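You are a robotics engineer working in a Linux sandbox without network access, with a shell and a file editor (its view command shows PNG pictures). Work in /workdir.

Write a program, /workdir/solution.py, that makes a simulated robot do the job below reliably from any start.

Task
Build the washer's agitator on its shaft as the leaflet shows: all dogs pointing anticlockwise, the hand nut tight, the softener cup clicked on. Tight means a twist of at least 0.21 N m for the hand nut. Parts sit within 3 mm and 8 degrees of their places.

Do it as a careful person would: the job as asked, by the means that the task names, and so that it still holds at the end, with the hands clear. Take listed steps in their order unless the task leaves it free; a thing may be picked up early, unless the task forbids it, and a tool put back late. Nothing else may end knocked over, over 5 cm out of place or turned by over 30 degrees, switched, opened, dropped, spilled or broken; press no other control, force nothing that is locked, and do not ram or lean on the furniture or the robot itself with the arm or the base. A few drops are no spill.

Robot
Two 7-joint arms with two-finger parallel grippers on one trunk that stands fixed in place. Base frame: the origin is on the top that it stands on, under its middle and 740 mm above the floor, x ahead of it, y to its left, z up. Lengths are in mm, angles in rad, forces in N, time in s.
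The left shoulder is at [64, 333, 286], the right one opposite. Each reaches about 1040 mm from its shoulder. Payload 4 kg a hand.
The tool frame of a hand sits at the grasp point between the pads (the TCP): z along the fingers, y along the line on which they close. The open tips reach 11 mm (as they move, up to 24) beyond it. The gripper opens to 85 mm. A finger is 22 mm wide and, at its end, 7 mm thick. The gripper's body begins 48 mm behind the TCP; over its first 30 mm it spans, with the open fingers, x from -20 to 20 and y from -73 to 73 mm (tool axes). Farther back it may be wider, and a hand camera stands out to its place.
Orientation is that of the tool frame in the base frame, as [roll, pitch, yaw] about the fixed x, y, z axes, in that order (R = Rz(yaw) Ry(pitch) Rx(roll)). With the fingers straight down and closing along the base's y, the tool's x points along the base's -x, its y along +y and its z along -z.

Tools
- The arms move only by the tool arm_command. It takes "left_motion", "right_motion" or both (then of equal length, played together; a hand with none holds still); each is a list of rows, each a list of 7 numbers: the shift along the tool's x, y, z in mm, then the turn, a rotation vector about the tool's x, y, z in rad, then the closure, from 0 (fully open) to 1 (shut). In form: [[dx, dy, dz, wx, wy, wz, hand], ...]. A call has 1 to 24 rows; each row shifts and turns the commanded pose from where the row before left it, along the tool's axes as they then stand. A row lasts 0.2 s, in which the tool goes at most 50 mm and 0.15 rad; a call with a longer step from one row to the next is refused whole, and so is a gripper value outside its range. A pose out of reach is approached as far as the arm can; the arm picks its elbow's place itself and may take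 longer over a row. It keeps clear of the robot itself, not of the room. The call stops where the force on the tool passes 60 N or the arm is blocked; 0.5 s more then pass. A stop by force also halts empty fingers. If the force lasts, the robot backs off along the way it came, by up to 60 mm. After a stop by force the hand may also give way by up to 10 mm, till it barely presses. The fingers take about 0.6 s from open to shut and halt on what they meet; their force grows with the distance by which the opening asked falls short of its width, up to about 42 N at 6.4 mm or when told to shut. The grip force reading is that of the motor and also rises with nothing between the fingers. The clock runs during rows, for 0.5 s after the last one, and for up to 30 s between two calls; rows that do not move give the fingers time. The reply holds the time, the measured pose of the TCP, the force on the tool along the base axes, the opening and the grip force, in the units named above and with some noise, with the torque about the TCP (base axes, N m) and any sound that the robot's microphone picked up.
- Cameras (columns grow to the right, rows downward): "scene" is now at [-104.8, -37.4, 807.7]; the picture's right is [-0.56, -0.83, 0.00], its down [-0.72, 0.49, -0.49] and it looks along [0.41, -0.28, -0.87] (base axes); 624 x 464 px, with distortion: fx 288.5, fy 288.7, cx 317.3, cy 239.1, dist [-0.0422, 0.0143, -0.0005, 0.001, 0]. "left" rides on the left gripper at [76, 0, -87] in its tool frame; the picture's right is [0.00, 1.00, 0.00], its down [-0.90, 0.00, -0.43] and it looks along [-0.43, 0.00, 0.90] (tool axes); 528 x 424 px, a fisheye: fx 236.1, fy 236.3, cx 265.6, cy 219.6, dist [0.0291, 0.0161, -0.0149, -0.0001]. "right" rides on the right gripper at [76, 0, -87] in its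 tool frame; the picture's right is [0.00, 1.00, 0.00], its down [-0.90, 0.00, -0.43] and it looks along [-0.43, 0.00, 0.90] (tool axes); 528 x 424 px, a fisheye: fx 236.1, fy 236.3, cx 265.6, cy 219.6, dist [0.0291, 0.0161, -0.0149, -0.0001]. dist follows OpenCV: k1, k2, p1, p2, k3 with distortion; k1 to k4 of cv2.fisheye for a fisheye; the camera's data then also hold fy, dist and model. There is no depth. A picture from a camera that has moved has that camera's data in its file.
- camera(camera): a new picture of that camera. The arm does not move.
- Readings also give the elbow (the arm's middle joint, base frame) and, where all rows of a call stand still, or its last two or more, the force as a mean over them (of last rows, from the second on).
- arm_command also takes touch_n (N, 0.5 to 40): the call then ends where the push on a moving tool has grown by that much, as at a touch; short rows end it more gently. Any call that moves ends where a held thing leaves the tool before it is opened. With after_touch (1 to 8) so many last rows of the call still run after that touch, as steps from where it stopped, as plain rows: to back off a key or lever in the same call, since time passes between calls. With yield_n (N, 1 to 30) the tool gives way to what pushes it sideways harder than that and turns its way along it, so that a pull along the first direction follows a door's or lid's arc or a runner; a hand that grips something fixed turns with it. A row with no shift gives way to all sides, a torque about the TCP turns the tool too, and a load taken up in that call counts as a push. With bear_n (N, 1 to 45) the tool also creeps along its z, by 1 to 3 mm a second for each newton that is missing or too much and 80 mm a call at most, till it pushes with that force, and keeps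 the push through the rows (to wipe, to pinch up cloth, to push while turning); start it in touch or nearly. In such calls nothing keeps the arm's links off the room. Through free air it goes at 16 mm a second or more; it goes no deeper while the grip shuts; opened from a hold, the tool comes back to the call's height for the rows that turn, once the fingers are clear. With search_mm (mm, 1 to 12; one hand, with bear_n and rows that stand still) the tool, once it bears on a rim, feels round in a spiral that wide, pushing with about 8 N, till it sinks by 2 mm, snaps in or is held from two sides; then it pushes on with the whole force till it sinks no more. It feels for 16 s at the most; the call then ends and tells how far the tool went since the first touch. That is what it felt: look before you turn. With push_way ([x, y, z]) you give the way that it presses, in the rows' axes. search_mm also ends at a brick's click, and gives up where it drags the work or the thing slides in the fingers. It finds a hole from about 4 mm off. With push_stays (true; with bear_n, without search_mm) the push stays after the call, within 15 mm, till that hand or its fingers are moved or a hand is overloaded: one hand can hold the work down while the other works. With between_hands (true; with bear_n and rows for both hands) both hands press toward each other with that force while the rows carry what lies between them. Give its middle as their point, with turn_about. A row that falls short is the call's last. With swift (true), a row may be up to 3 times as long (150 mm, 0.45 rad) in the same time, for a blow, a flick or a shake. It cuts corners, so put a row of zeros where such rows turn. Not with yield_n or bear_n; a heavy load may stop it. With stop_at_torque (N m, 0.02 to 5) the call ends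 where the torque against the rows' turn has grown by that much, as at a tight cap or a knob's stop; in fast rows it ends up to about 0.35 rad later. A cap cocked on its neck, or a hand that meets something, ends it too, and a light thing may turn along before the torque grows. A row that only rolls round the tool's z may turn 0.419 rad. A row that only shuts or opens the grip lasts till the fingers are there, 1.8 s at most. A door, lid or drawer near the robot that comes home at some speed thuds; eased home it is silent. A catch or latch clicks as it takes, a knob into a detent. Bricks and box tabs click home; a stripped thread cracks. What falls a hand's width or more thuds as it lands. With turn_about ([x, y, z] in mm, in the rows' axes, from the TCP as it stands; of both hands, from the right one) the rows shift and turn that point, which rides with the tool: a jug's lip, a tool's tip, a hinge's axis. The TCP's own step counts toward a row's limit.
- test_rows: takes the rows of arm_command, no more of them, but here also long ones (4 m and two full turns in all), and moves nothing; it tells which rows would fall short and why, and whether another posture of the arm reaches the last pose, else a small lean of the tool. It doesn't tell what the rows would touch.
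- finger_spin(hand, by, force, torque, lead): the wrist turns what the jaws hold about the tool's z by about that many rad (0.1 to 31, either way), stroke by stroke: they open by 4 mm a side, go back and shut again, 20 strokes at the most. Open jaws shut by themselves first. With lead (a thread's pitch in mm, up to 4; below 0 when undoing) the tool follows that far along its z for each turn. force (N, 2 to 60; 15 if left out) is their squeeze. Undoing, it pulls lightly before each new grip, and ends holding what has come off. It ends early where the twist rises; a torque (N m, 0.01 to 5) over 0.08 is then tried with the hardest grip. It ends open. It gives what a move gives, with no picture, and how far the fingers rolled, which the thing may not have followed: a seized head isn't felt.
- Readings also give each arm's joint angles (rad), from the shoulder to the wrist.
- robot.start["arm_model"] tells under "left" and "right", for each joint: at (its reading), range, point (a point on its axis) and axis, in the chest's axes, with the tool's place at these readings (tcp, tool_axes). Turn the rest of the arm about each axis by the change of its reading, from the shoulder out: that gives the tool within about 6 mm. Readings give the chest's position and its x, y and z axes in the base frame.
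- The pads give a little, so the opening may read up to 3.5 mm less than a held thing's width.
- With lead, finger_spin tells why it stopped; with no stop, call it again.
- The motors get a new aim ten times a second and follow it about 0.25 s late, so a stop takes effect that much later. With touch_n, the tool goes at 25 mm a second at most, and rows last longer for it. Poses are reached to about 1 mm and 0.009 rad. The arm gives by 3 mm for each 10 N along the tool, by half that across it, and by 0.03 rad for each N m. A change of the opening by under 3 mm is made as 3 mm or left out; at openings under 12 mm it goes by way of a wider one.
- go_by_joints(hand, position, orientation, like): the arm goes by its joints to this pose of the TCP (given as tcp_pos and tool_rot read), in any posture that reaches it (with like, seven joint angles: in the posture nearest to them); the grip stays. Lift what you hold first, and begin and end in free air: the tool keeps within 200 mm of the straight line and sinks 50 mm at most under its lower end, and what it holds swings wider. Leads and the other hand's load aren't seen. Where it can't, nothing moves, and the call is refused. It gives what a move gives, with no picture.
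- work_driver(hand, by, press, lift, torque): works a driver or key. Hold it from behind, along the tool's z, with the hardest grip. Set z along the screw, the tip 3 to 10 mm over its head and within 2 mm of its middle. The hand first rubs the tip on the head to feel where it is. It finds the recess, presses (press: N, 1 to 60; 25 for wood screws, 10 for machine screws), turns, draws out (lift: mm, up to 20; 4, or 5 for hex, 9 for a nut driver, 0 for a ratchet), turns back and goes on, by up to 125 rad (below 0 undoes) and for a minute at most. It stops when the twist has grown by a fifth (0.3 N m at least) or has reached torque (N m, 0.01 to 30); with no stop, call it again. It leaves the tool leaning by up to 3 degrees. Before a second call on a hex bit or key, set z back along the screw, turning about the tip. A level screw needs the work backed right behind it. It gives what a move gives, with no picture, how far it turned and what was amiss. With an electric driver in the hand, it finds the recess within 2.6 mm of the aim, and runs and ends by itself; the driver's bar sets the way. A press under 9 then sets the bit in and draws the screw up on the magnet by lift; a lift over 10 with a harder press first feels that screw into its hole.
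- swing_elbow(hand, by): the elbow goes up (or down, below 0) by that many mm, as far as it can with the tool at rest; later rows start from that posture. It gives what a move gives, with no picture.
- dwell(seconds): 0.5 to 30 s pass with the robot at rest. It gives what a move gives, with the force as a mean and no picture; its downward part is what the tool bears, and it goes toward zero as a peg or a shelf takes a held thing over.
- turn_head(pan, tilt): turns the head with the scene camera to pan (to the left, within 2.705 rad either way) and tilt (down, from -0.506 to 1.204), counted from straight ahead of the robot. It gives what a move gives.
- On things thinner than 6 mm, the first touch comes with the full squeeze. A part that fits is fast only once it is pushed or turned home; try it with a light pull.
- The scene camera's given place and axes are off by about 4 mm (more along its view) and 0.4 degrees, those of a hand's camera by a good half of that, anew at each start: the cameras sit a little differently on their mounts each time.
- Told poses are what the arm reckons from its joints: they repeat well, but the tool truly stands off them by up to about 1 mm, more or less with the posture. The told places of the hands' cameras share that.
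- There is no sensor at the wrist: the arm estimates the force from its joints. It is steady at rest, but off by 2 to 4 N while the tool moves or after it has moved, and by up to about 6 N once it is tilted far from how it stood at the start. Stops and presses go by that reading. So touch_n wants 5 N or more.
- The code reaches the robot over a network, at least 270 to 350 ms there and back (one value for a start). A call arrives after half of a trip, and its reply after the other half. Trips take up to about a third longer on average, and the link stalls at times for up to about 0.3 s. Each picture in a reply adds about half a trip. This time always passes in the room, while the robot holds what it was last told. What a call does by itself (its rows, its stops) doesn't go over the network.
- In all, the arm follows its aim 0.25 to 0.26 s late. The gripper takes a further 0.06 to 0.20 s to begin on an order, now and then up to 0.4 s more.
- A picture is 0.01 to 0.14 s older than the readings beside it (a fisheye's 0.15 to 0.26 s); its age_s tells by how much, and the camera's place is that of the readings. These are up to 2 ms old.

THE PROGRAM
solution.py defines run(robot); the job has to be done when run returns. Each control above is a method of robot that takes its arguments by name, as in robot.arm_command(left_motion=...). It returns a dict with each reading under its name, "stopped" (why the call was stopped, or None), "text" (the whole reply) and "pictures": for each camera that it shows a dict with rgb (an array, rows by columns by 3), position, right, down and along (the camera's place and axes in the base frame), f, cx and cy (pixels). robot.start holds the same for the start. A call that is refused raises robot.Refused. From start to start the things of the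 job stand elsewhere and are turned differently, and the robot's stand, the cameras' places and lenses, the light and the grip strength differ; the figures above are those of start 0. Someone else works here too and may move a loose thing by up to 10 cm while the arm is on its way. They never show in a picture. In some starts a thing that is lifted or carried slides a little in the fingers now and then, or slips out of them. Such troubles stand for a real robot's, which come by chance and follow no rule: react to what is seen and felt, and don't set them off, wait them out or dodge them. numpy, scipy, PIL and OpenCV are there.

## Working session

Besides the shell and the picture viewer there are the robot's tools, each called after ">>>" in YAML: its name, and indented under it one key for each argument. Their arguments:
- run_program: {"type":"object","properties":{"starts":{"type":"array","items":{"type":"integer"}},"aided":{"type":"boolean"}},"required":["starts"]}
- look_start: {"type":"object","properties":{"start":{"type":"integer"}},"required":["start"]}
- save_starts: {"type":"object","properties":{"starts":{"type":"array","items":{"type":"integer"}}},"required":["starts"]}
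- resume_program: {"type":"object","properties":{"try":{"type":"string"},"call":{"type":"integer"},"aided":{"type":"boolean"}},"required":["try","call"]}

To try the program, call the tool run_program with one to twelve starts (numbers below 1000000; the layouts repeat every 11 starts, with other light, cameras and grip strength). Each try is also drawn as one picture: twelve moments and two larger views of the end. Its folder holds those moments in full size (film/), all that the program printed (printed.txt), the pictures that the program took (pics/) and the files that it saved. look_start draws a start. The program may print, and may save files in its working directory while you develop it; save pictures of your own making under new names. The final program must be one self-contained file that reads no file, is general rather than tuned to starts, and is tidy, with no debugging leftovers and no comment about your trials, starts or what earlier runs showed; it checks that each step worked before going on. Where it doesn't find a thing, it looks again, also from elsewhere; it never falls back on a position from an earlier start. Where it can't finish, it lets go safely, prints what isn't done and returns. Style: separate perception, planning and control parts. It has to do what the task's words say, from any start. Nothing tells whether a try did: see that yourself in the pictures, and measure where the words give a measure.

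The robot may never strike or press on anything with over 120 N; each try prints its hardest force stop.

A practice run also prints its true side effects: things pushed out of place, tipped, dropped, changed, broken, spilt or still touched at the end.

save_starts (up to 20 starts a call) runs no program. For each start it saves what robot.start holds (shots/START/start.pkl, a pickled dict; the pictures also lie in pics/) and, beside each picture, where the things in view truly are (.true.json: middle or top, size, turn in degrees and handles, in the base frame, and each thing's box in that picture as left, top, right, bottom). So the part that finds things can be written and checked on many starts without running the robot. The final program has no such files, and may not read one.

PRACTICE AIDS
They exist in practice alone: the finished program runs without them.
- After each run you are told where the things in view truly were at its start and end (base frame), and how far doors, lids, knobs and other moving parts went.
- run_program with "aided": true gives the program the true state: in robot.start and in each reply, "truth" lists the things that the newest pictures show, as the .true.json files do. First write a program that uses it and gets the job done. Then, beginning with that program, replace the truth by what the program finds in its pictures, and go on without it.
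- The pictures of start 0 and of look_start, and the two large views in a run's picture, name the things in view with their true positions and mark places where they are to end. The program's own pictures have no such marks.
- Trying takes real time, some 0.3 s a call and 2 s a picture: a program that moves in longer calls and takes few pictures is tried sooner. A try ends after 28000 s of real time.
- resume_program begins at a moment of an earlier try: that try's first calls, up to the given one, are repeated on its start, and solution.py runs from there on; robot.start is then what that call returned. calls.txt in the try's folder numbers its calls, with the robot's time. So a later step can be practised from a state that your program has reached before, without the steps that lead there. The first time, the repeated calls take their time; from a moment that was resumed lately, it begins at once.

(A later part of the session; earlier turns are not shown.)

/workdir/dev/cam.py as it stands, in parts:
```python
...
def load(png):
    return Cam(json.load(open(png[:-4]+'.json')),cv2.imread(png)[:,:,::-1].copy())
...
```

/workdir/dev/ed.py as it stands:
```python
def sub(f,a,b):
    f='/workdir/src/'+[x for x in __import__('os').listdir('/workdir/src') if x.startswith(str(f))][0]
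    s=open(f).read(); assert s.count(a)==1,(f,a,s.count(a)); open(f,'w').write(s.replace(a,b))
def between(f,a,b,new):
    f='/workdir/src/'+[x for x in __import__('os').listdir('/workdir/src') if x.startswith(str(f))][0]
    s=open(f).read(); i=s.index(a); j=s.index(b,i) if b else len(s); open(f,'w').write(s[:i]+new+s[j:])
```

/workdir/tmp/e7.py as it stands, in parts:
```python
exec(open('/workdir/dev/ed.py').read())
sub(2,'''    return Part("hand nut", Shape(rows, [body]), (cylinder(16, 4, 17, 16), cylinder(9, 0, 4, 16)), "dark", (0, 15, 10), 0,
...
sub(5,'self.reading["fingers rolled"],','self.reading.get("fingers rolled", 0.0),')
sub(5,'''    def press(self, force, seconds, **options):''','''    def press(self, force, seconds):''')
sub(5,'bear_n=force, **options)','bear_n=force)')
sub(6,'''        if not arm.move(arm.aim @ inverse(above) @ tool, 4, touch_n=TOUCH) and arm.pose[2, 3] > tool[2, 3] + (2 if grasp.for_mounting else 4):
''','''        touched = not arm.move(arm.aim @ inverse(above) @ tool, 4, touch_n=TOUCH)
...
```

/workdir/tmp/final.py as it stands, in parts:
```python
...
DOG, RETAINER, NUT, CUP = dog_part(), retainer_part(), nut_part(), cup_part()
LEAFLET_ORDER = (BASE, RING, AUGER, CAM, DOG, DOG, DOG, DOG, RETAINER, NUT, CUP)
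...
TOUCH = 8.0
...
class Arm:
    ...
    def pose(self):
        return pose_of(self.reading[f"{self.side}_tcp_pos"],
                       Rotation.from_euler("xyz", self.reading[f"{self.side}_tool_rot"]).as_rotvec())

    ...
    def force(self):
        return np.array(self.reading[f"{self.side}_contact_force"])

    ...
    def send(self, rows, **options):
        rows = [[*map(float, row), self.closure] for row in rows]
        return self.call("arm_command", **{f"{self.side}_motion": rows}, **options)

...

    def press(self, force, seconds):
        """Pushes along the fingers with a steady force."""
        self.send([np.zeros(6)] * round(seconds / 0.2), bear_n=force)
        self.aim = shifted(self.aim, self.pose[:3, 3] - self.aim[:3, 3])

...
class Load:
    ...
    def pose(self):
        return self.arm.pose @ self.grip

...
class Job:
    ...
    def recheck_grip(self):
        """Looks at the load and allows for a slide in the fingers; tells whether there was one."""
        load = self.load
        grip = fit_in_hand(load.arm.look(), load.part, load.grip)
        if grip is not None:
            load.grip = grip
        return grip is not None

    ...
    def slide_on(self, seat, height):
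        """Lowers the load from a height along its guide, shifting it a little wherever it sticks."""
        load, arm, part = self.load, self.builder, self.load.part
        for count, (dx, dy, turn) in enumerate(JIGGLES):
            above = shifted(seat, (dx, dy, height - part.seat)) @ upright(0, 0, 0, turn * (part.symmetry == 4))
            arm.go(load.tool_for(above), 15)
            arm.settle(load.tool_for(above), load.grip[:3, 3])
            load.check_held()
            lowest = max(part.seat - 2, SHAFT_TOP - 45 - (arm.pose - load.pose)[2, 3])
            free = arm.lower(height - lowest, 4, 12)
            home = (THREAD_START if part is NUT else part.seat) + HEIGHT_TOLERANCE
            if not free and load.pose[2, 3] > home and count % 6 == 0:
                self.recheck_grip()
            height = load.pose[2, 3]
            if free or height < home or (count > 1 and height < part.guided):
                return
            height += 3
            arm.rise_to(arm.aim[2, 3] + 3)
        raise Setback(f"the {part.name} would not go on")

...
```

```bash
cd /workdir; cat dev/build.sh; cat > dev/x_upset.py <<'E'

_init = Job.__init__
def _init2(self, robot):
    _init(self, robot)
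    self.upset = set(LEAFLET_ORDER)
Job.__init__ = _init2
E
cat src/0_debug.py; dev/build.sh dev/x_upset.py
```

```text
#!/bin/bash
# dev build: with trace notes; $1 = optional experiment file
cd /workdir; cat src/1_*.py src/2_*.py src/3_*.py src/4_*.py src/5_*.py src/6_*.py > solution.py; printf '\n\n' >> solution.py
[ -n "$1" ] && cat dev/$1 >> solution.py
cat src/0_debug.py >> solution.py
python3 -c "import ast;ast.parse(open('/workdir/solution.py').read())" && python3 -m pyflakes solution.py 2>/dev/null; wc -l solution.py
CALLS = [0]
CALL_LIMIT = 1300
def note(*words):
    with open("trace.txt", "a") as f: print(*words, file=f)
def trace(arm, tag=""):
    r = arm.reading; h = arm.side
    extra = [l for l in r['text'].split('\n') if not l.startswith(('left', 'right', 'chest', 'head', 't:', 'truth'))]
    note('   ', CALLS[0], h[0], r['t'], r[h + '_tcp_pos'], r[h + '_tool_rot'], 'F', r[h + '_contact_force'], 'w', r[h + '_grip_width'], r[h + '_grasp_force'], 'q', [round(q, 1) for q in r[h + '_joint angles']], tag or '', *[e[:110] for e in extra])
def trace_look(arm, view):
    import pickle
    with open("looks.pkl", "ab") as f: pickle.dump(dict(call=CALLS[0], side=arm.side, tool=view.tool, mount=arm.mount, width=arm.width, gains=view.gains, truth=LAST.get('truth')), f)
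    note('    look', CALLS[0])
LAST = {}
class DevLimit(BaseException): pass
class Counted:
    def __init__(self, robot): self._robot = robot; self.start = robot.start; self.Refused = robot.Refused
    def __getattr__(self, name):
        def call(**kw):
            CALLS[0] += 1
            if CALLS[0] > CALL_LIMIT: raise DevLimit()
            r = getattr(self._robot, name)(**kw); LAST.clear(); LAST.update(r); return r
        return call
if 'run' in globals():
    _run = run
    def run(robot):
        try: _run(Counted(robot))
        except DevLimit: print("DEV LIMIT")
        print("calls", CALLS[0])
2036 solution.pycat: dev/dev/x_upset.py: No such file or directory
```

>>> run_program:
  starts: [67,66,68,69,71,72]

```text
start 67: the program ran to its end; ended at 827 s after 368 calls; force stops 0; side effects: none; picture: runs/043_start67/film.png
truly, at the start (base frame, mm): vaned base middle [187.0, -560.0, 83.0], turned 75.0 degrees; thrust ring middle [404.0, -223.0, 4.0], turned 0.0 degrees; spiral auger middle [136.0, 12.0, 47.0], turned 93.0 degrees; drive cam middle [366.0, -56.0, 12.0], turned -138.0 degrees; agitator dog middle [388.0, 173.0, 9.0], turned -22.0 degrees; agitator dog middle [234.0, -29.0, 9.0], turned 180.0 degrees; agitator dog middle [318.0, 114.0, 9.0], turned -21.0 degrees; agitator dog middle [430.0, -154.0, 9.0], turned 163.0 degrees; dog retainer middle [379.0, -556.0, 8.0], turned 21.0 degrees; hand nut middle [379.0, 95.0, 9.0], turned -67.0 degrees; softener cup middle [201.0, 236.0, 48.0], turned -74.0 degrees
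truly, at the end (base frame, mm): vaned base middle [200.0, -250.0, 95.0], turned 179.0 degrees; thrust ring middle [200.0, -250.0, 93.0], turned 14.0 degrees; spiral auger middle [200.0, -250.0, 144.0], turned 48.0 degrees; drive cam middle [201.0, -250.0, 189.0], turned 180.0 degrees; agitator dog middle [232.0, -243.0, 192.0], turned 0.0 degrees; agitator dog middle [194.0, -219.0, 192.0], turned 90.0 degrees; agitator dog middle [208.0, -281.0, 192.0], turned -89.0 degrees; agitator dog middle [169.0, -257.0, 192.0], turned -179.0 degrees; dog retainer middle [201.0, -250.0, 209.0], turned 81.0 degrees; hand nut middle [200.0, -250.0, 226.0], turned -131.0 degrees; softener cup middle [200.0, -250.0, 232.0], turned -120.0 degrees
The agitator is built.
calls 368

start 66: the program ran to its end; ended at 905 s after 417 calls; force stops 0; side effects: none; picture: runs/043_start66/film.png
truly, at the start (base frame, mm): vaned base middle [171.0, -612.0, 83.0], turned 70.0 degrees; thrust ring middle [323.0, -410.0, 4.0], turned 33.0 degrees; spiral auger middle [165.0, -35.0, 47.0], turned 94.0 degrees; drive cam middle [321.0, -46.0, 12.0], turned 97.0 degrees; agitator dog middle [68.0, 118.0, 9.0], turned 15.0 degrees; agitator dog middle [386.0, -222.0, 9.0], turned -106.0 degrees; agitator dog middle [311.0, 223.0, 9.0], turned 51.0 degrees; agitator dog middle [416.0, -110.0, 9.0], turned -92.0 degrees; dog retainer middle [378.0, -551.0, 8.0], turned -159.0 degrees; hand nut middle [401.0, -276.0, 9.0], turned -53.0 degrees; softener cup middle [417.0, 99.0, 48.0], turned 148.0 degrees
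truly, at the end (base frame, mm): vaned base middle [200.0, -250.0, 95.0], turned 180.0 degrees; thrust ring middle [201.0, -250.0, 93.0], turned 109.0 degrees; spiral auger middle [199.0, -250.0, 144.0], turned 64.0 degrees; drive cam middle [201.0, -251.0, 189.0], turned 90.0 degrees; agitator dog middle [208.0, -282.0, 192.0], turned -91.0 degrees; agitator dog middle [169.0, -257.0, 192.0], turned 178.0 degrees; agitator dog middle [193.0, -219.0, 192.0], turned 91.0 degrees; agitator dog middle [231.0, -243.0, 192.0], turned 3.0 degrees; dog retainer middle [200.0, -250.0, 209.0], turned -100.0 degrees; hand nut middle [200.0, -250.0, 226.0], turned -70.0 degrees; softener cup middle [199.0, -250.0, 232.0], turned 130.0 degrees
Trying again: the thrust ring is not seen in its seat.
The agitator is built.
calls 417

start 68: the program ran to its end; ended at 1004 s after 450 calls; force stops 0; side effects: none; picture: runs/043_start68/film.png
truly, at the start (base frame, mm): vaned base middle [196.0, -531.0, 83.0], turned -179.0 degrees; thrust ring middle [377.0, -250.0, 4.0], turned 72.0 degrees; spiral auger middle [242.0, 17.0, 47.0], turned 91.0 degrees; drive cam middle [407.0, -9.0, 12.0], turned 87.0 degrees; agitator dog middle [390.0, -125.0, 9.0], turned -91.0 degrees; agitator dog middle [317.0, -77.0, 9.0], turned 88.0 degrees; agitator dog middle [25.0, -208.0, 9.0], turned 118.0 degrees; agitator dog middle [358.0, 93.0, 9.0], turned 139.0 degrees; dog retainer middle [367.0, -479.0, 8.0], turned -154.0 degrees; hand nut middle [410.0, -346.0, 9.0], turned -134.0 degrees; softener cup middle [140.0, 195.0, 48.0], turned 142.0 degrees
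truly, at the end (base frame, mm): vaned base middle [200.0, -250.0, 95.0], turned -90.0 degrees; spiral auger middle [200.0, -250.0, 144.0], turned 62.0 degrees; drive cam middle [199.0, -250.0, 189.0], turned 90.0 degrees; agitator dog middle [207.0, -281.0, 192.0], turned -92.0 degrees; agitator dog middle [168.0, -257.0, 192.0], turned -180.0 degrees; agitator dog middle [231.0, -243.0, 192.0], turned -1.0 degrees; agitator dog middle [192.0, -218.0, 192.0], turned 90.0 degrees; dog retainer middle [200.0, -250.0, 209.0], turned -95.0 degrees; softener cup middle [200.0, -250.0, 232.0], turned 96.0 degrees
Trying again: the fingers did not close on the drive cam.
The agitator is built.
calls 450

start 69: the program ran to its end; ended at 1056 s after 499 calls; force stops 0; side effects: none; picture: runs/043_start69/film.png
truly, at the start (base frame, mm): vaned base middle [165.0, -663.0, 83.0], turned 125.0 degrees; thrust ring middle [410.0, -284.0, 4.0], turned 130.0 degrees; spiral auger middle [143.0, -9.0, 47.0], turned 75.0 degrees; drive cam middle [375.0, -30.0, 12.0], turned -21.0 degrees; agitator dog middle [420.0, 94.0, 9.0], turned -39.0 degrees; agitator dog middle [341.0, 123.0, 9.0], turned 106.0 degrees; agitator dog middle [249.0, -42.0, 9.0], turned 9.0 degrees; agitator dog middle [392.0, 185.0, 9.0], turned -180.0 degrees; dog retainer middle [387.0, -425.0, 8.0], turned 17.0 degrees; hand nut middle [390.0, -169.0, 9.0], turned -172.0 degrees; softener cup middle [8.0, 138.0, 48.0], turned 0.0 degrees
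truly, at the end (base frame, mm): vaned base middle [200.0, -250.0, 95.0], turned -91.0 degrees; thrust ring middle [201.0, -249.0, 93.0], turned 142.0 degrees; spiral auger middle [201.0, -250.0, 144.0], turned 29.0 degrees; drive cam middle [199.0, -250.0, 189.0], turned 0.0 degrees; agitator dog middle [231.0, -242.0, 192.0], turned -1.0 degrees; agitator dog middle [192.0, -218.0, 192.0], turned 92.0 degrees; agitator dog middle [207.0, -281.0, 192.0], turned -88.0 degrees; agitator dog middle [169.0, -257.0, 192.0], turned -179.0 degrees; dog retainer middle [200.0, -250.0, 209.0], turned 62.0 degrees; hand nut middle [200.0, -250.0, 226.0], turned 154.0 degrees; softener cup middle [201.0, -250.0, 232.0], turned -61.0 degrees
Trying again: the fingers did not close on the dog.
The agitator is built.
calls 499

start 71: the program ran to its end; ended at 822 s after 389 calls; force stops 0; side effects: none; picture: runs/043_start71/film.png
truly, at the start (base frame, mm): vaned base middle [205.0, -593.0, 83.0], turned -146.0 degrees; thrust ring middle [360.0, -354.0, 4.0], turned 2.0 degrees; spiral auger middle [130.0, -38.0, 47.0], turned 87.0 degrees; drive cam middle [361.0, -70.0, 12.0], turned -74.0 degrees; agitator dog middle [320.0, 158.0, 9.0], turned -22.0 degrees; agitator dog middle [233.0, -72.0, 9.0], turned 1.0 degrees; agitator dog middle [368.0, -267.0, 9.0], turned 170.0 degrees; agitator dog middle [234.0, -115.0, 9.0], turned 99.0 degrees; dog retainer middle [428.0, -520.0, 8.0], turned 14.0 degrees; hand nut middle [402.0, -169.0, 9.0], turned -39.0 degrees; softener cup middle [165.0, 180.0, 48.0], turned -9.0 degrees
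truly, at the end (base frame, mm): vaned base middle [200.0, -250.0, 95.0], turned -94.0 degrees; thrust ring middle [200.0, -249.0, 93.0], turned 33.0 degrees; spiral auger middle [200.0, -250.0, 144.0], turned 43.0 degrees; drive cam middle [200.0, -250.0, 189.0], turned -92.0 degrees; agitator dog middle [206.0, -281.0, 192.0], turned -91.0 degrees; agitator dog middle [232.0, -244.0, 192.0], turned -2.0 degrees; agitator dog middle [194.0, -219.0, 192.0], turned 89.0 degrees; agitator dog middle [169.0, -256.0, 192.0], turned 180.0 degrees; dog retainer middle [201.0, -250.0, 209.0], turned 74.0 degrees; hand nut middle [200.0, -250.0, 226.0], turned -70.0 degrees; softener cup middle [200.0, -250.0, 232.0], turned -54.0 degrees
The agitator is built.
calls 389

start 72: the program ran to its end; ended at 1289 s after 645 calls; force stops 0; side effects: none; picture: runs/043_start72/film.png
truly, at the start (base frame, mm): vaned base middle [197.0, -617.0, 83.0], turned -38.0 degrees; thrust ring middle [399.0, -327.0, 4.0], turned 79.0 degrees; spiral auger middle [60.0, 146.0, 47.0], turned 24.0 degrees; drive cam middle [312.0, -41.0, 12.0], turned -152.0 degrees; agitator dog middle [393.0, -179.0, 9.0], turned -138.0 degrees; agitator dog middle [406.0, -39.0, 9.0], turned -32.0 degrees; agitator dog middle [379.0, -224.0, 9.0], turned 121.0 degrees; agitator dog middle [318.0, 133.0, 9.0], turned -94.0 degrees; dog retainer middle [406.0, -446.0, 8.0], turned -12.0 degrees; hand nut middle [82.0, -74.0, 9.0], turned -141.0 degrees; softener cup middle [221.0, 105.0, 48.0], turned -10.0 degrees
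truly, at the end (base frame, mm): vaned base middle [200.0, -250.0, 95.0], turned 88.0 degrees; spiral auger middle [200.0, -250.0, 144.0], turned -35.0 degrees; hand nut middle [200.0, -250.0, 226.0], turned -110.0 degrees; softener cup middle [200.0, -250.0, 232.0], turned -52.0 degrees
Trying again: the fingers met something on the way to the vaned base.
Trying again: the dog is not seen in its seat.
Trying again: the arm did not get where it was sent.
The agitator is built.
calls 645
```

```bash
cd /workdir; for s in 66 72; do grep -v '^    ' runs/043_start$s/trace.txt | grep -v '^carry\|^searched\|^map' | cut -c1-200 | sed -n 1,200p | awk -v s=$s 's==66 && NR>24 {exit} {print}'; echo; done
```

```text
plate [ 201.4 -248.4]
calibration [ 1.15 -2.36  4.1 ] [ 200.04 -249.95] -0.08 0.86
approach vaned base right [ 170.6 -612.4  174.3] -75 0 43 0.1 True
grip vaned base [-2.700e-01  7.000e-02  1.738e+02] -144.7 0.82 moved [0.2  0.37]
recheck None
lowered vaned base [ 0.1 -1.2 -0.3] 11.7 True
confirm vaned base 1 (array([ 0.5, -0.8,  0.6]), 0.0, 0.84, 180)
approach thrust ring right [ 322.6 -408.9   21.8] -45 0 57 0.5 True
grip thrust ring [-0.38  0.11 22.5 ] -45.0 0.8 moved [-0.51  0.16]
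recheck None
lowered thrust ring [ 0.2  0.1 74.9] 163.9 True
confirm thrust ring 1 (array([-0.4,  0.2, 75.4]), 0.0, 0.82, 75)
confirm thrust ring 2 (array([-0.4,  0.3, 74.4]), 0.0, 0.71, 75)
confirm thrust ring 3 (array([ 0.2,  0.5, 77.3]), 0.0, 0.74, 75)
confirm thrust ring 4 (array([ 0.5,  0.6, 76.9]), 0.0, 0.73, 75)
SETBACK the thrust ring is not seen in its seat
confirm thrust ring 1 (array([-0.3,  0.2, 72.6]), 0.0, 0.8, 0)
confirm thrust ring 2 (array([ 0.4,  0.6, 77.6]), 0.0, 0.72, 0)
confirm thrust ring 3 (array([-0.3,  0.2, 73.1]), 0.0, 0.74, 0)
take again thrust ring [ 0.   0.  73.1] 0.0
recheck None
lowered thrust ring [ 0.   0.  74.4] 163.4 True
confirm thrust ring 1 (array([-0. , -0.2, -0.1]), 0.0, 0.95, 0)
approach auger right [203.7 -57.2 100.4] 60 0 4.5 0.0 True

plate [ 203.3 -250.6]
calibration [ 0.5   1.31 -0.59] [ 199.95 -250.04] -0.12 0.86
approach vaned base right [ 197.  -616.3  174.3] -60 0 43 0.1 True
SETBACK the fingers met something on the way to the vaned base
examined vaned base [143.0, -627.0, 82.0] 0 (array([ 142.8, -627.2,   82.5]), array([0., 0., 1.]), 0.97, [])
approach vaned base right [ 142.8 -627.2  174.3] -75 0 43 0.0 True
grip vaned base [  0.2    0.28 173.7 ] -128.4 0.74 moved [0.75 0.1 ]
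recheck None
lowered vaned base [-0.4  0.6 -0.1] 11.9 True
confirm vaned base 1 (array([-0.7, -0. ,  1. ]), -0.7, 0.83, 180)
approach thrust ring right [ 398.6 -327.5   21.8] 0 0 57 0.0 True
grip thrust ring [-0.35  0.04 22.2 ] 0.2 0.81 moved [-0.41 -0.38]
recheck None
lowered thrust ring [-0.2 -0.  75.1] 164.1 True
confirm thrust ring 1 (array([-0.2,  0.6,  0.1]), 0.0, 0.95, 30)
approach auger right [104.5 147.  100.4] 90 0 4.5 0.1 True
grip auger [ -0.43 -45.49  99.53] 89.8 0.83 moved [-0.79 -0.6 ]
recheck None
lowered auger [-0.1 -0.  -0.2] 96.8 True
confirm auger 1 (array([ 0.8, -0.5,  1.1]), 0.0, 0.93, -60)
approach drive cam right [310.2 -36.3  37.7] 45 0 24 0.1 True
grip drive cam [-0.23 -0.24 37.6 ] 16.0 0.6 moved [-0.54 -0.05]
recheck (array([ 0.4, -0. ,  4.3]), array([ 0. ,  0. , -1.1]))
lowered drive cam [-0.3  0.1  1.3] 178.3 True
confirm drive cam 1 (array([-0.7,  0.2,  0.9]), -0.5, 0.85, 0)
approach dog right [ 384.3 -219.4   34.5] 29 0 13 0.2 True
grip dog [-0.31 -0.22 35.1 ] -90.7 0.96 moved [-0.26  0.1 ]
recheck None
lowered dog [ 0.3  0.2 -0.5] 182.5 True
confirm dog 1 (array([-0.4, -0.1, -0.5]), 15.9, 1.0, 90)
confirm dog 2 (array([ 0.6, -0.3,  1.3]), 15.2, 0.95, 90)
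confirm dog 3 (array([ 0.5, -0.3,  1.2]), 15.5, 0.96, 90)
confirm dog 4 (array([ 0.4, -0.3,  0.8]), 15.7, 0.95, 90)
SETBACK the dog is not seen in its seat
confirm dog 1 (array([ 0.6, -0.2, -0.3]), 14.5, 1.0, 90)
confirm dog 2 (array([ 0.5, -0.5,  1. ]), 14.6, 0.99, 90)
confirm dog 3 (array([ 0.6, -0.5,  0.8]), 14.9, 0.95, 90)
take again dog [0.  0.  0.8] 14.9
recheck None
lowered dog [0.1 0.4 0.6] 183.6 True
confirm dog 1 (array([-0.7,  1.4, -1.3]), -2.7, 0.97, 90)
examined dog [318.0, 133.0, 9.0] 3 (array([317.9, 132.1,   9. ]), array([ 0., -0.,  1.]), np.float64(0.76), [115])
approach dog right [310.7 132.7  34.5] -5 0 13 1.2 True
grip dog [-0.72 -0.05 34.6 ] 90.5 0.94 moved [-0.58  0.48]
recheck None
lowered dog [ 0.8  0.1 -0.3] 182.7 True
confirm dog 1 (array([1. , 0.4, 0.7]), -1.6, 0.98, -90)
examined dog [392.0, -179.0, 9.0] 3 (array([ 392.7, -179.4,    9. ]), array([-0.,  0.,  1.]), np.float64(0.78), [154])
approach dog right [ 387.9 -173.9   34.5] -49 0 13 1.3 True
grip dog [-0.05 -0.19 34.9 ] 90.4 0.92 moved [0.   0.23]
recheck None
lowered dog [ 0.1  0.2 -0.2] 182.8 True
confirm dog 1 (array([-0.5,  0.2, -0.5]), -0.6, 1.0, 0)
examined dog [406.0, -41.0, 9.0] 3 (array([405.3, -38.8,   9. ]), array([-0., -0.,  1.]), np.float64(0.89), [149])
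approach dog right [401.4 -45.   34.5] 58 0 13 0.3 True
grip dog [-0.18 -0.26 34.4 ] 88.7 0.8 moved [-0.39 -0.18]
recheck None
lowered dog [ 0.5  0.2 -0.4] 182.6 True
confirm dog 1 (array([ 0. , -1. ,  2.9]), -1.8, 1.0, 180)
confirm dog 1 (array([0.6, 0.5, 0.9]), -2.1, 1.0, 90)
confirm dog 1 (array([ 0.3, -0.4,  0.8]), -2.3, 1.0, -90)
confirm dog 1 (array([0.6, 0.3, 1.2]), -0.2, 1.0, 0)
confirm dog 1 (array([-0.4, -0.2, -0.5]), -0.8, 1.0, 180)
approach retainer right [ 405.  -446.7   29.7] -15 0 24 0.1 True
grip retainer [-0.38 -0.38 29.3 ] -15.0 0.86 moved [-0.2   0.29]
recheck None
lowered retainer [-0.1 -0.3 14.2] 215.7 False
recheck None
lowered retainer [-0.4  0.2 14.2] 215.7 False
lowered retainer [-0.7  0.4 13.9] 215.4 False
lowered retainer [-0.7 -0.9 13.9] 215.4 False
SETBACK the arm did not get where it was sent
set down [210. -39.  29.] [0, 0]
confirm dog 1 (array([0.6, 0.7, 0.4]), -1.9, 1.0, 90)
confirm dog 1 (array([ 0.3, -0.4,  0.7]), -2.5, 1.0, -90)
confirm dog 1 (array([0.6, 0.2, 1.3]), -0.1, 1.0, 0)
confirm dog 1 (array([-0.3, -0.1,  0.4]), -1.5, 1.0, 180)
examined retainer [210.0, -40.0, 8.0] 3 (array([202.1, -41.7,   8. ]), array([0., 0., 1.]), np.float64(0.97), [182])
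approach retainer right [202.1 -41.7  29.7] 60 0 24 0.1 True
grip retainer [-1.70e-01  1.00e-02  2.95e+01] -75.1 0.82 moved [-0.52 -0.3 ]
recheck None
lowered retainer [-0.2 -0.3 14.2] 215.7 False
recheck None
lowered retainer [-0.1 -0.3 14. ] 215.5 False
lowered retainer [-0.8  0.  -0.1] 201.4 True
confirm retainer 1 (array([-0.5,  0.5,  0.6]), 0.0, 0.69, 105)
approach hand nut left [ 81.1 -77.9  24.9] -90 10 31 50.8 False
set down [252. -40.  25.] [10, 0]
approach hand nut right [250.  -40.   27.7] 60 0 31 0.1 True
grip hand nut [-0.39 -0.11 27.3 ] -24.6 1.0 moved [-0.54 -0.55]
recheck None
lowered hand nut [-1.  -0.8  7.1] 224.6 False
spin 17.453 False
spin 15.708 False
spin 5.219 True
confirm hand nut 1 (array([ 0.2, -0. ,  0.6]), 0.0, 0.83, 55)
approach softener cup right [220.7 105.4  99.2] 75 0 36 0.1 True
grip softener cup [ 0.36 -0.27 98.7 ] 75.0 0.53 moved [-0.01  0.19]
recheck None
lowered softener cup [ 0.1 -0.4  4.1] 188.1 False
recheck None
lowered softener cup [0.3 0.2 3.8] 187.8 False
lowered softener cup [-0.2  0.2  4. ] 188.0 False
confirm softener cup 1 (array([-0.2,  0.3,  1.2]), 0.0, 0.74, -45)
```

```bash
cd /workdir; grep -h 'lowered retainer' runs/0{37,38,41,42,43}_*/trace.txt | awk '{print $(NF-1), $NF}' | sort | uniq -c; n=$(grep -n 'lowered retainer' runs/043_start72/trace.txt | head -1 | cut -d: -f1); sed -n "$((n-6)),$((n+42))p" runs/043_start72/trace.txt | sed 's/ q \[[^]]*\]//' | cut -c1-220
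```

```text
      1 200.8 True
      1 201.1 False
      3 201.1 True
      1 201.2 False
      3 201.2 True
      1 201.3 False
      5 201.3 True
      7 201.4 True
      1 201.5 True
      5 201.6 True
      1 201.7 True
      1 202.5 False
      1 202.5 True
      1 214.7 False
      2 215.1 False
      1 215.2 False
      1 215.3 False
      3 215.4 False
      7 215.5 False
      3 215.6 False
      8 215.7 False
      7 215.8 False
      2 215.9 False
      8 216.0 False
      2 216.1 False
      2 216.3 False
      2 216.5 False
      2 216.6 False
      1 230.1 False
      1 230.3 False
    418 r 737.5 [199.7, -250.7, 263.7] [-3.141, 0.002, 0.524] F [0.5, 0.0, 1.1] w 23.9 38.0 
    419 r 738.4 [202.0, -249.5, 264.8] [-3.141, 0.0, 0.524] F [1.1, 0.2, 0.3] w 23.9 37.8 
    420 r 739.5 [200.4, -250.8, 264.3] [-3.141, 0.0, 0.524] F [0.6, 0.1, 1.0] w 23.9 37.7 
    421 r 740.6 [199.8, -249.9, 264.1] [-3.141, 0.0, 0.524] F [0.4, 0.4, 0.6] w 23.9 37.6 
    422 r 741.7 [200.5, -250.5, 264.0] [-3.141, 0.0, 0.524] F [0.1, 0.3, 1.6] w 23.9 37.3 
    423 r 744.0 [200.4, -250.5, 245.0] [-3.141, 0.0, 0.524] F [-0.7, 0.6, 1.0] w 23.9 37.9 {'touch_n': 12} stopped in row 7 (right hand): the force on the tool changed by as much as was asked; the commanded pose now l
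lowered retainer [-0.1 -0.3 14.2] 215.7 False
    look 425
recheck None
    426 r 746.8 [200.2, -250.6, 248.1] [-3.141, 0.0, 0.524] F [-0.1, 0.7, 0.1] w 23.9 37.9 
    427 r 747.9 [200.2, -250.6, 248.0] [-3.141, 0.0, 0.524] F [0.0, 0.8, 0.0] w 23.9 37.7 
    428 r 748.9 [200.4, -250.6, 247.7] [-3.14, 0.003, 0.524] F [-2.6, 0.7, 0.3] w 23.9 37.0 
    429 r 749.9 [200.4, -250.6, 247.6] [-3.14, 0.003, 0.524] F [-2.6, 0.7, 0.3] w 23.9 37.8 
    430 r 751.0 [200.4, -250.5, 247.7] [-3.14, 0.007, 0.525] F [-3.6, -0.9, -0.4] w 23.9 37.9 
    431 r 752.0 [200.4, -250.2, 247.7] [-3.142, 0.009, 0.525] F [-4.7, -2.9, 0.1] w 23.9 38.1 
    432 r 753.1 [200.4, -250.2, 247.7] [-3.14, 0.011, 0.525] F [-6.4, -1.7, 0.5] w 23.9 37.5 
    433 r 754.1 [200.4, -250.2, 247.7] [-3.14, 0.011, 0.525] F [-6.5, -1.9, 0.4] w 23.9 38.0 
    434 r 755.6 [200.5, -249.9, 245.0] [-3.138, 0.014, 0.523] F [-0.4, -1.0, 1.2] w 23.9 37.9 {'touch_n': 12} stopped in row 3 (right hand): the force on the tool changed by as much as was asked; the commanded pose now l
lowered retainer [-0.4  0.2 14.2] 215.7 False
    435 r 756.6 [200.3, -250.2, 247.9] [-3.138, 0.013, 0.524] F [0.5, 0.0, -0.5] w 23.9 37.8 
    436 r 757.6 [198.4, -250.6, 248.4] [-3.142, 0.005, 0.524] F [4.8, 1.6, -0.3] w 23.9 37.9 
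    437 r 758.6 [198.5, -250.5, 248.0] [-3.141, 0.007, 0.524] F [3.1, 0.4, 0.9] w 23.9 38.0 
    438 r 759.6 [198.6, -250.2, 247.3] [-3.14, 0.012, 0.526] F [0.9, 0.5, -0.3] w 23.9 38.1 
    439 r 760.7 [199.5, -249.4, 247.9] [-3.14, 0.014, 0.523] F [1.0, -1.4, 1.0] w 23.9 38.0 
    440 r 761.7 [200.0, -249.6, 247.8] [-3.138, 0.016, 0.523] F [-0.8, -1.3, 0.7] w 23.9 37.6 
    441 r 762.7 [200.1, -249.6, 247.8] [-3.138, 0.016, 0.523] F [-0.7, -1.4, 0.7] w 23.9 37.8 
    442 r 764.3 [200.2, -249.5, 244.7] [-3.142, 0.018, 0.523] F [-0.7, -1.4, 0.4] w 23.9 37.6 {'touch_n': 12} stopped in row 4 (right hand): the force on the tool changed by as much as was asked; the commanded pose now l
lowered retainer [-0.7  0.4 13.9] 215.4 False
    443 r 765.4 [200.0, -249.6, 247.3] [-3.138, 0.012, 0.522] F [-1.2, -2.0, -0.8] w 23.9 37.7 
    444 r 766.5 [198.6, -251.0, 248.9] [-3.138, 0.003, 0.522] F [3.5, 1.9, 1.0] w 23.9 38.1 
    445 r 767.5 [198.9, -251.3, 247.2] [-3.138, 0.007, 0.522] F [2.4, 2.1, 0.5] w 23.9 37.4 
    446 r 768.5 [199.2, -251.5, 247.2] [-3.135, 0.007, 0.523] F [0.7, 4.2, -0.2] w 23.9 37.6 
    447 r 769.6 [199.9, -251.4, 247.5] [-3.135, 0.01, 0.524] F [-1.1, 3.3, -0.9] w 23.9 38.0 
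    448 r 770.6 [200.4, -251.1, 247.2] [-3.136, 0.012, 0.523] F [-2.3, 1.6, 0.4] w 23.9 37.7 
    449 r 771.6 [200.5, -251.1, 247.2] [-3.135, 0.016, 0.524] F [-4.1, 3.4, -0.1] w 23.9 37.3 
    450 r 772.6 [200.5, -251.0, 247.2] [-3.135, 0.016, 0.524] F [-4.4, 3.6, -0.2] w 23.9 37.2 
    451 r 774.2 [200.4, -251.1, 244.7] [-3.131, 0.017, 0.525] F [-2.1, 2.0, 1.8] w 23.9 37.7 {'touch_n': 12} stopped in row 3 (right hand): the force on the tool changed by as much as was asked; the commanded pose now l
lowered retainer [-0.7 -0.9 13.9] 215.4 False
    452 r 775.2 [200.6, -251.1, 246.7] [-3.137, 0.019, 0.526] F [-3.9, 3.1, -1.2] w 23.9 38.0 
    453 r 776.3 [198.5, -250.5, 247.9] [3.14, 0.009, 0.525] F [3.8, 0.4, -0.5] w 23.9 37.6 
    454 r 777.4 [198.9, -249.8, 247.8] [-3.14, 0.016, 0.526] F [0.8, -0.5, -0.2] w 23.9 37.8 
    455 r 778.4 [200.6, -250.0, 247.3] [-3.14, 0.017, 0.524] F [-1.9, -0.9, 0.6] w 23.9 37.7 
    456 r 779.4 [200.5, -249.8, 247.0] [-3.142, 0.019, 0.525] F [-2.3, -3.4, 1.0] w 23.9 38.1 
    457 r 780.5 [200.7, -249.8, 247.0] [-3.14, 0.024, 0.524] F [-4.5, -4.1, 0.3] w 23.9 37.8 
    458 r 781.5 [200.7, -249.8, 247.2] [3.142, 0.026, 0.523] F [-5.3, -5.8, -1.2] w 23.9 37.7 
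SETBACK the arm did not get where it was sent
    459 r 784.0 [203.8, -247.2, 277.2] [-3.14, 0.014, 0.524] F [0.9, 0.2, -0.8] w 23.9 37.8 {'touch_n': 12}
set down [210. -39.  29.] [0, 0]
carry [275, 275, 275, 275, 275, 275, 275, 275, 275, 275, 246, 246, 235, 102, 64, 64, 64, 64]
```

```bash
cd /workdir; for p in 'vaned base' 'thrust ring' auger 'drive cam' dog retainer 'hand nut' 'softener cup'; do echo -n "$p: "; for f in runs/0{37,38,41,42,43}_*/trace.txt; do echo -n "$(grep "^lowered $p" $f | grep -c False) "; done; echo; done; for f in runs/0{37,38,41,42,43}_*/trace.txt; do if [ $(grep "^lowered retainer" $f | grep -c False) -gt 2 ]; then echo $f; grep "^lowered retainer\|^grip retainer\|confirm retainer" $f; fi; done; grep -l search_mm dev/*.py tmp/src*/* 2>/dev/null
```

```text
vaned base: 0 0 0 0 0 0 0 0 0 0 0 0 0 0 0 0 0 0 1 0 0 1 0 1 0 0 0 0 0 0 0 0 0 
thrust ring: 0 0 0 0 0 0 0 0 0 0 0 0 0 0 0 0 0 0 0 0 0 0 0 0 0 0 0 0 0 0 0 0 0 
auger: 0 0 0 0 0 0 0 0 0 0 0 0 0 0 0 0 0 0 0 0 0 0 0 0 0 0 0 1 0 0 0 0 0 
drive cam: 0 0 1 0 1 0 0 0 0 0 0 0 0 0 0 0 0 1 0 0 1 0 0 0 1 0 0 1 0 0 0 0 0 
dog: 1 0 0 0 0 0 0 0 0 2 0 0 0 0 0 0 0 0 0 1 4 2 0 1 0 0 0 0 0 0 0 0 0 
retainer: 1 0 0 0 6 4 0 0 2 2 0 1 2 1 0 2 3 2 8 0 5 0 0 4 0 0 1 0 0 3 3 1 6 
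hand nut: 2 1 1 1 2 1 1 1 1 1 1 2 1 1 0 3 1 1 1 1 1 1 1 1 0 1 2 1 1 1 1 1 1 
softener cup: 1 0 3 0 1 0 0 0 0 0 0 0 0 0 0 0 0 0 1 0 0 0 1 0 0 0 0 0 0 0 0 0 3 
runs/038_start56/trace.txt
grip retainer [-0.45  0.12 28.7 ] -30.2 1.0 moved [-0.54  0.57]
grip retainer [-0.29  0.19 28.9 ] -15.1 1.0 moved [-0.14  0.19]
lowered retainer [ 0.2  0.2 14.5] 216.0 False
lowered retainer [ 0.4 -0.  15. ] 216.5 False
lowered retainer [-0.2  0.2 14.3] 215.8 False
lowered retainer [-0.2 -1.3 14.6] 216.1 False
lowered retainer [ 0.   0.  14.2] 215.7 False
lowered retainer [-1.  -0.4 14.8] 216.3 False
lowered retainer [ 0.4 -0.7  0.1] 201.6 True
confirm retainer [ 0.4 -0.5  0.1] 0.0 0.66
runs/038_start57/trace.txt
grip retainer [-0.79 -0.4  29.  ] -29.8 0.86 moved [-0.62  0.44]
lowered retainer [-0.   0.3 14.3] 215.8 False
lowered retainer [ 0.1 -0.1 14.2] 215.7 False
lowered retainer [-0.3  0.6 14.2] 215.7 False
lowered retainer [-0.  -0.4 14.3] 215.8 False
lowered retainer [-0.3  0.  -0.4] 201.1 True
confirm retainer [ 0.1 -0.   0.1] 0.0 0.66
runs/041_start69/trace.txt
grip retainer [-5.3e-01 -2.0e-02  2.9e+01] -15.0 0.94 moved [-0.5   0.24]
lowered retainer [ 0.1  0.2 13.8] 215.3 False
lowered retainer [ 0.1  0.2 14. ] 215.5 False
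lowered retainer [-0.7  0.4 14. ] 215.5 False
lowered retainer [ 0.1 -1.  -0.3] 201.2 True
confirm retainer [ 0.1 -1.   0.6] 0.0 0.66
runs/041_start72/trace.txt
grip retainer [-0.29 -0.36 28.9 ] -14.8 0.86 moved [-0.06  0.96]
lowered retainer [-0.1  0.3 14.5] 216.0 False
lowered retainer [-0.1  0.1 14.3] 215.8 False
lowered retainer [-0.2  0.7 14.5] 216.0 False
lowered retainer [-0.4 -0.7 14.6] 216.1 False
lowered retainer [-0.4  0.5 14.4] 215.9 False
lowered retainer [-1.7 -0.6 14.5] 216.0 False
grip retainer [-8.10e-01  1.00e-02  2.92e+01] 59.9 0.96 moved [-0.87 -0.38]
lowered retainer [-0.1 -0.2 14.3] 215.8 False
lowered retainer [ 0.2 -0.  14.5] 216.0 False
lowered retainer [-0.2  0.6 -0.1] 201.4 True
confirm retainer [-0.3  0.8  0.5] 0.0 0.66
runs/041_start74/trace.txt
grip retainer [-0.7  -0.47 29.6 ] -15.0 0.86 moved [-0.09  0.8 ]
lowered retainer [-0.1 -0.1 15. ] 216.5 False
lowered retainer [ 0.   0.  15.1] 216.6 False
lowered retainer [-0.2  0.3 14.8] 216.3 False
lowered retainer [-0.3 -0.6 15.1] 216.6 False
lowered retainer [-0.6  0.6  1. ] 202.5 False
confirm retainer [-0.3  0.4  0. ] 0.0 0.66
runs/041_start77/trace.txt
grip retainer [-0.49  0.09 29.1 ] -29.8 0.86 moved [-0.46  0.39]
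lowered retainer [ 0.1 -0.1 14.1] 215.6 False
lowered retainer [ 0.1 -0.1 14.2] 215.7 False
lowered retainer [-0.5  0.2 14.3] 215.8 False
lowered retainer [-0.2 -1.  -0.3] 201.2 False
confirm retainer [ 0.5 -0.8  1.1] 0.0 0.7
runs/043_start68/trace.txt
grip retainer [-0.18 -0.23 29.  ] -30.1 0.94 moved [-0.09  0.29]
lowered retainer [ 0.2  0.1 14.2] 215.7 False
lowered retainer [ 0.1 -0.4 14.5] 216.0 False
lowered retainer [-0.8  0.2 -0.2] 201.3 False
confirm retainer 1 (array([-0.3,  0.1,  0.1]), 0.0, 0.67, 60)
runs/043_start69/trace.txt
grip retainer [-0.86  0.07 29.4 ] -14.8 0.96 moved [-0.59  0.25]
lowered retainer [ 0.3 -0.3 13.6] 215.1 False
lowered retainer [ 0.2  0.3 13.9] 215.4 False
lowered retainer [-0.2  0.4 13.2] 214.7 False
lowered retainer [ 0.1 -0.8 -0.7] 200.8 True
confirm retainer 1 (array([ 0.5, -0.9,  0.3]), 0.0, 0.69, 45)
runs/043_start72/trace.txt
grip retainer [-0.38 -0.38 29.3 ] -15.0 0.86 moved [-0.2   0.29]
lowered retainer [-0.1 -0.3 14.2] 215.7 False
lowered retainer [-0.4  0.2 14.2] 215.7 False
lowered retainer [-0.7  0.4 13.9] 215.4 False
lowered retainer [-0.7 -0.9 13.9] 215.4 False
grip retainer [-1.70e-01  1.00e-02  2.95e+01] -75.1 0.82 moved [-0.52 -0.3 ]
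lowered retainer [-0.2 -0.3 14.2] 215.7 False
lowered retainer [-0.1 -0.3 14. ] 215.5 False
lowered retainer [-0.8  0.  -0.1] 201.4 True
confirm retainer 1 (array([-0.5,  0.5,  0.6]), 0.0, 0.69, 105)
```

```bash
cd /workdir; cat > solution.py <<'E'
def run(robot):
    def show(r):
        print(r['t'], r['right_tcp_pos'], r['right_tool_rot'], r['right_contact_force'], r['right_grip_width'], r['stopped'], [l for l in r['text'].split('\n') if not l.startswith(('left','right','chest','head','t:'))])
    show(robot.start)
    show(robot.arm_command(right_motion=[[0,0,0,0,0,0,1]]*3, bear_n=8, search_mm=2))
    show(robot.dwell(seconds=0.5))
E
grep -n '^ *42[2-6]' runs/043_start72/calls.txt | cut -c1-150; for r in 041_start72 038_start56 041_start74; do grep -B1 -m1 'lowered retainer' runs/$r/trace.txt | cut -c1-60; done
```

```text
422:422 741.7 s arm_command
423:423 744.0 s arm_command
424:424 745.3 s dwell
425:425 745.7 s camera
426:426 746.8 s arm_command
    414 r 772.7 [200.4, -250.2, 244.9] [-3.142, -0.003, 0.52
lowered retainer [-0.1  0.3 14.5] 216.0 False
    372 r 662.4 [200.4, -249.3, 244.9] [3.141, -0.004, 0.524
lowered retainer [ 0.2  0.2 14.5] 216.0 False
    443 r 818.9 [200.8, -250.6, 246.1] [-3.14, -0.002, 0.52]
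lowered retainer [-0.1 -0.1 15. ] 216.5 False
```

>>> resume_program:
  try: "043_start72"
  call: 423

```text
start 72: the program ran to its end; ended at 750 s after 2 calls; force stops 0; side effects: agitator retainer is still touched; picture: runs/044_start72/film.png
truly, at the start (base frame, mm): vaned base middle [197.0, -617.0, 83.0], turned -38.0 degrees; thrust ring middle [399.0, -327.0, 4.0], turned 79.0 degrees; spiral auger middle [60.0, 146.0, 47.0], turned 24.0 degrees; drive cam middle [312.0, -41.0, 12.0], turned -152.0 degrees; agitator dog middle [393.0, -179.0, 9.0], turned -138.0 degrees; agitator dog middle [406.0, -39.0, 9.0], turned -32.0 degrees; agitator dog middle [379.0, -224.0, 9.0], turned 121.0 degrees; agitator dog middle [318.0, 133.0, 9.0], turned -94.0 degrees; dog retainer middle [406.0, -446.0, 8.0], turned -12.0 degrees; hand nut middle [82.0, -74.0, 9.0], turned -141.0 degrees; softener cup middle [221.0, 105.0, 48.0], turned -10.0 degrees
truly, at the end (base frame, mm): vaned base middle [200.0, -250.0, 95.0], turned 88.0 degrees; thrust ring middle [200.0, -250.0, 93.0], turned 103.0 degrees; spiral auger middle [200.0, -250.0, 144.0], turned -35.0 degrees; drive cam middle [201.0, -250.0, 189.0], turned 180.0 degrees; agitator dog middle [232.0, -242.0, 192.0], turned 0.0 degrees; agitator dog middle [168.0, -257.0, 192.0], turned 179.0 degrees; agitator dog middle [193.0, -218.0, 192.0], turned 88.0 degrees; agitator dog middle [207.0, -282.0, 192.0], turned -93.0 degrees; dog retainer middle [199.0, -250.0, 210.0], turned 33.0 degrees; hand nut middle [82.0, -74.0, 9.0], turned -141.0 degrees; softener cup middle [221.0, 105.0, 48.0], turned -10.0 degrees; leaflet middle [-138.0, -404.0, 133.0], turned 85.0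 degrees
744.0 [200.5, -250.4, 245.0] [3.141, 0.0, 0.524] [-0.7, 0.6, 1.0] 23.9 stopped in row 7 (right hand): the force on the tool changed by as much as was asked; the commanded pose now lies on the row's line, as far along as the tool got ["stopped in row 7 (right hand): the force on the tool changed by as much as was asked; the commanded pose now lies on the row's line, as far along as the tool got"]
748.7 [198.6, -250.1, 230.7] [3.136, -0.003, 0.527] [1.0, -0.3, 0.6] 23.9 stopped in row 3 (right hand): it sank and bears again, or is held from two sides; the commanded pose is now the measured one ['the right tool went since the first touch: [-1.8, 0.2, -14.3]', 'stopped in row 3 (right hand): it sank and bears again, or is held from two sides; the commanded pose is now the measured one']
750.1 [198.6, -250.1, 230.7] [3.138, -0.003, 0.527] [0.3, -0.1, 0.0] 23.9 None []
```

>>> resume_program:
  try: "041_start72"
  call: 414

```text
start 72: the program ran to its end; ended at 779 s after 2 calls; force stops 0; side effects: agitator retainer is still touched; picture: runs/045_start72/film.png
truly, at the start (base frame, mm): vaned base middle [197.0, -617.0, 83.0], turned -38.0 degrees; thrust ring middle [399.0, -327.0, 4.0], turned 79.0 degrees; spiral auger middle [60.0, 146.0, 47.0], turned 24.0 degrees; drive cam middle [312.0, -41.0, 12.0], turned -152.0 degrees; agitator dog middle [393.0, -179.0, 9.0], turned -138.0 degrees; agitator dog middle [406.0, -39.0, 9.0], turned -32.0 degrees; agitator dog middle [379.0, -224.0, 9.0], turned 121.0 degrees; agitator dog middle [318.0, 133.0, 9.0], turned -94.0 degrees; dog retainer middle [406.0, -446.0, 8.0], turned -12.0 degrees; hand nut middle [82.0, -74.0, 9.0], turned -141.0 degrees; softener cup middle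 [221.0, 105.0, 48.0], turned -10.0 degrees
truly, at the end (base frame, mm): vaned base middle [200.0, -250.0, 95.0], turned 87.0 degrees; thrust ring middle [199.0, -250.0, 93.0], turned 88.0 degrees; spiral auger middle [201.0, -250.0, 144.0], turned -34.0 degrees; drive cam middle [201.0, -250.0, 189.0], turned -180.0 degrees; agitator dog middle [207.0, -282.0, 192.0], turned -96.0 degrees; agitator dog middle [168.0, -257.0, 192.0], turned 175.0 degrees; agitator dog middle [193.0, -219.0, 192.0], turned 93.0 degrees; agitator dog middle [232.0, -242.0, 192.0], turned 0.0 degrees; dog retainer middle [200.0, -249.0, 210.0], turned 33.0 degrees; hand nut middle [82.0, -74.0, 9.0], turned -141.0 degrees; softener cup middle [221.0, 105.0, 48.0], turned -10.0 degrees; leaflet middle [-138.0, -404.0, 133.0], turned 85.0 degrees
772.7 [200.6, -250.2, 244.9] [3.141, -0.004, 0.525] [-0.9, -0.3, 1.3] 23.9 stopped in row 7 (right hand): the force on the tool changed by as much as was asked; the commanded pose now lies on the row's line, as far along as the tool got ["stopped in row 7 (right hand): the force on the tool changed by as much as was asked; the commanded pose now lies on the row's line, as far along as the tool got"]
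777.1 [199.2, -249.7, 230.6] [3.138, 0.0, 0.526] [1.0, -0.8, 0.2] 23.9 stopped in row 3 (right hand): it sank and bears again, or is held from two sides; the commanded pose is now the measured one ['the right tool went since the first touch: [-1.2, 0.4, -14.3]', 'stopped in row 3 (right hand): it sank and bears again, or is held from two sides; the commanded pose is now the measured one']
778.4 [199.3, -249.6, 230.6] [3.138, -0.002, 0.524] [1.1, -0.6, 0.1] 23.9 None []
```

>>> resume_program:
  try: "038_start56"
  call: 372

```text
start 56: the program ran to its end; ended at 667 s after 2 calls; force stops 0; side effects: agitator retainer is still touched; picture: runs/046_start56/film.png
truly, at the start (base frame, mm): vaned base middle [187.0, -560.0, 83.0], turned 75.0 degrees; thrust ring middle [404.0, -223.0, 4.0], turned 0.0 degrees; spiral auger middle [136.0, 12.0, 47.0], turned 93.0 degrees; drive cam middle [366.0, -56.0, 12.0], turned -138.0 degrees; agitator dog middle [388.0, 173.0, 9.0], turned -22.0 degrees; agitator dog middle [234.0, -29.0, 9.0], turned 180.0 degrees; agitator dog middle [318.0, 114.0, 9.0], turned -21.0 degrees; agitator dog middle [430.0, -154.0, 9.0], turned 163.0 degrees; dog retainer middle [379.0, -556.0, 8.0], turned 21.0 degrees; hand nut middle [379.0, 95.0, 9.0], turned -67.0 degrees; softener cup middle [201.0, 236.0, 48.0], turned -74.0 degrees
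truly, at the end (base frame, mm): vaned base middle [200.0, -250.0, 95.0], turned 179.0 degrees; thrust ring middle [201.0, -249.0, 93.0], turned 14.0 degrees; spiral auger middle [201.0, -251.0, 144.0], turned 49.0 degrees; drive cam middle [201.0, -250.0, 189.0], turned 180.0 degrees; agitator dog middle [232.0, -243.0, 192.0], turned -3.0 degrees; agitator dog middle [193.0, -219.0, 192.0], turned 91.0 degrees; agitator dog middle [207.0, -281.0, 192.0], turned -89.0 degrees; agitator dog middle [169.0, -257.0, 192.0], turned -179.0 degrees; dog retainer middle [200.0, -249.0, 210.0], turned 76.0 degrees; hand nut middle [379.0, 95.0, 9.0], turned -67.0 degrees; softener cup middle [201.0, 236.0, 48.0], turned -74.0 degrees; leaflet middle [-108.0, -455.0, 133.0], turned 88.0 degrees
662.4 [200.3, -249.3, 245.0] [-3.141, -0.004, 0.523] [0.8, 0.7, -0.4] 23.2 stopped in row 7 (right hand): the force on the tool changed by as much as was asked; the commanded pose now lies on the row's line, as far along as the tool got ["stopped in row 7 (right hand): the force on the tool changed by as much as was asked; the commanded pose now lies on the row's line, as far along as the tool got"]
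665.5 [200.0, -249.4, 230.4] [-3.141, -0.007, 0.525] [0.1, 0.9, -0.8] 23.2 stopped in row 3 (right hand): it sank and bears again, or is held from two sides; the commanded pose is now the measured one ['the right tool went since the first touch: [-0.5, -0.2, -14.3]', 'stopped in row 3 (right hand): it sank and bears again, or is held from two sides; the commanded pose is now the measured one']
666.9 [200.2, -249.4, 230.4] [-3.141, -0.009, 0.524] [0.3, 0.9, -1.3] 23.2 None []
```

```bash
cd /workdir; cat > tmp/e.py <<'E'
exec(open('/workdir/dev/ed.py').read())
sub(5,'''    def press(self, force, seconds):
        """Pushes along the fingers with a steady force."""
        self.send([np.zeros(6)] * round(seconds / 0.2), bear_n=force)''','''    def press(self, force, seconds, **options):
        """Pushes along the fingers with a steady force."""
        self.send([np.zeros(6)] * round(seconds / 0.2), bear_n=force, **options)''')
sub(6,'''                self.recheck_grip()
            height = load.pose[2, 3]
''','''                self.recheck_grip()
            if not free and load.pose[2, 3] > home and part is RETAINER:
                arm.press(TOUCH, 0.6, search_mm=2)
            height = load.pose[2, 3]
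''')
sub(6,'''"""Lowers the load from a height along its guide, shifting it a little wherever it sticks."""''','''"""Lowers the load from a height along its guide, shifting it or feeling round wherever it sticks."""''')
E
python3 tmp/e.py; dev/build.sh x_upset.py; tail -40 solution.py | head -14
```

```text
2044 solution.py
    except (Impossible, Setback) as reason:
        print(f"Stopped: {reason}. Not mounted: {', '.join(part.name for part in job.bench.due)}.")
    finally:
        job.stand_back()



_init = Job.__init__
def _init2(self, robot):
    _init(self, robot)
    self.upset = set(LEAFLET_ORDER)
Job.__init__ = _init2
CALLS = [0]
CALL_LIMIT = 1300
```

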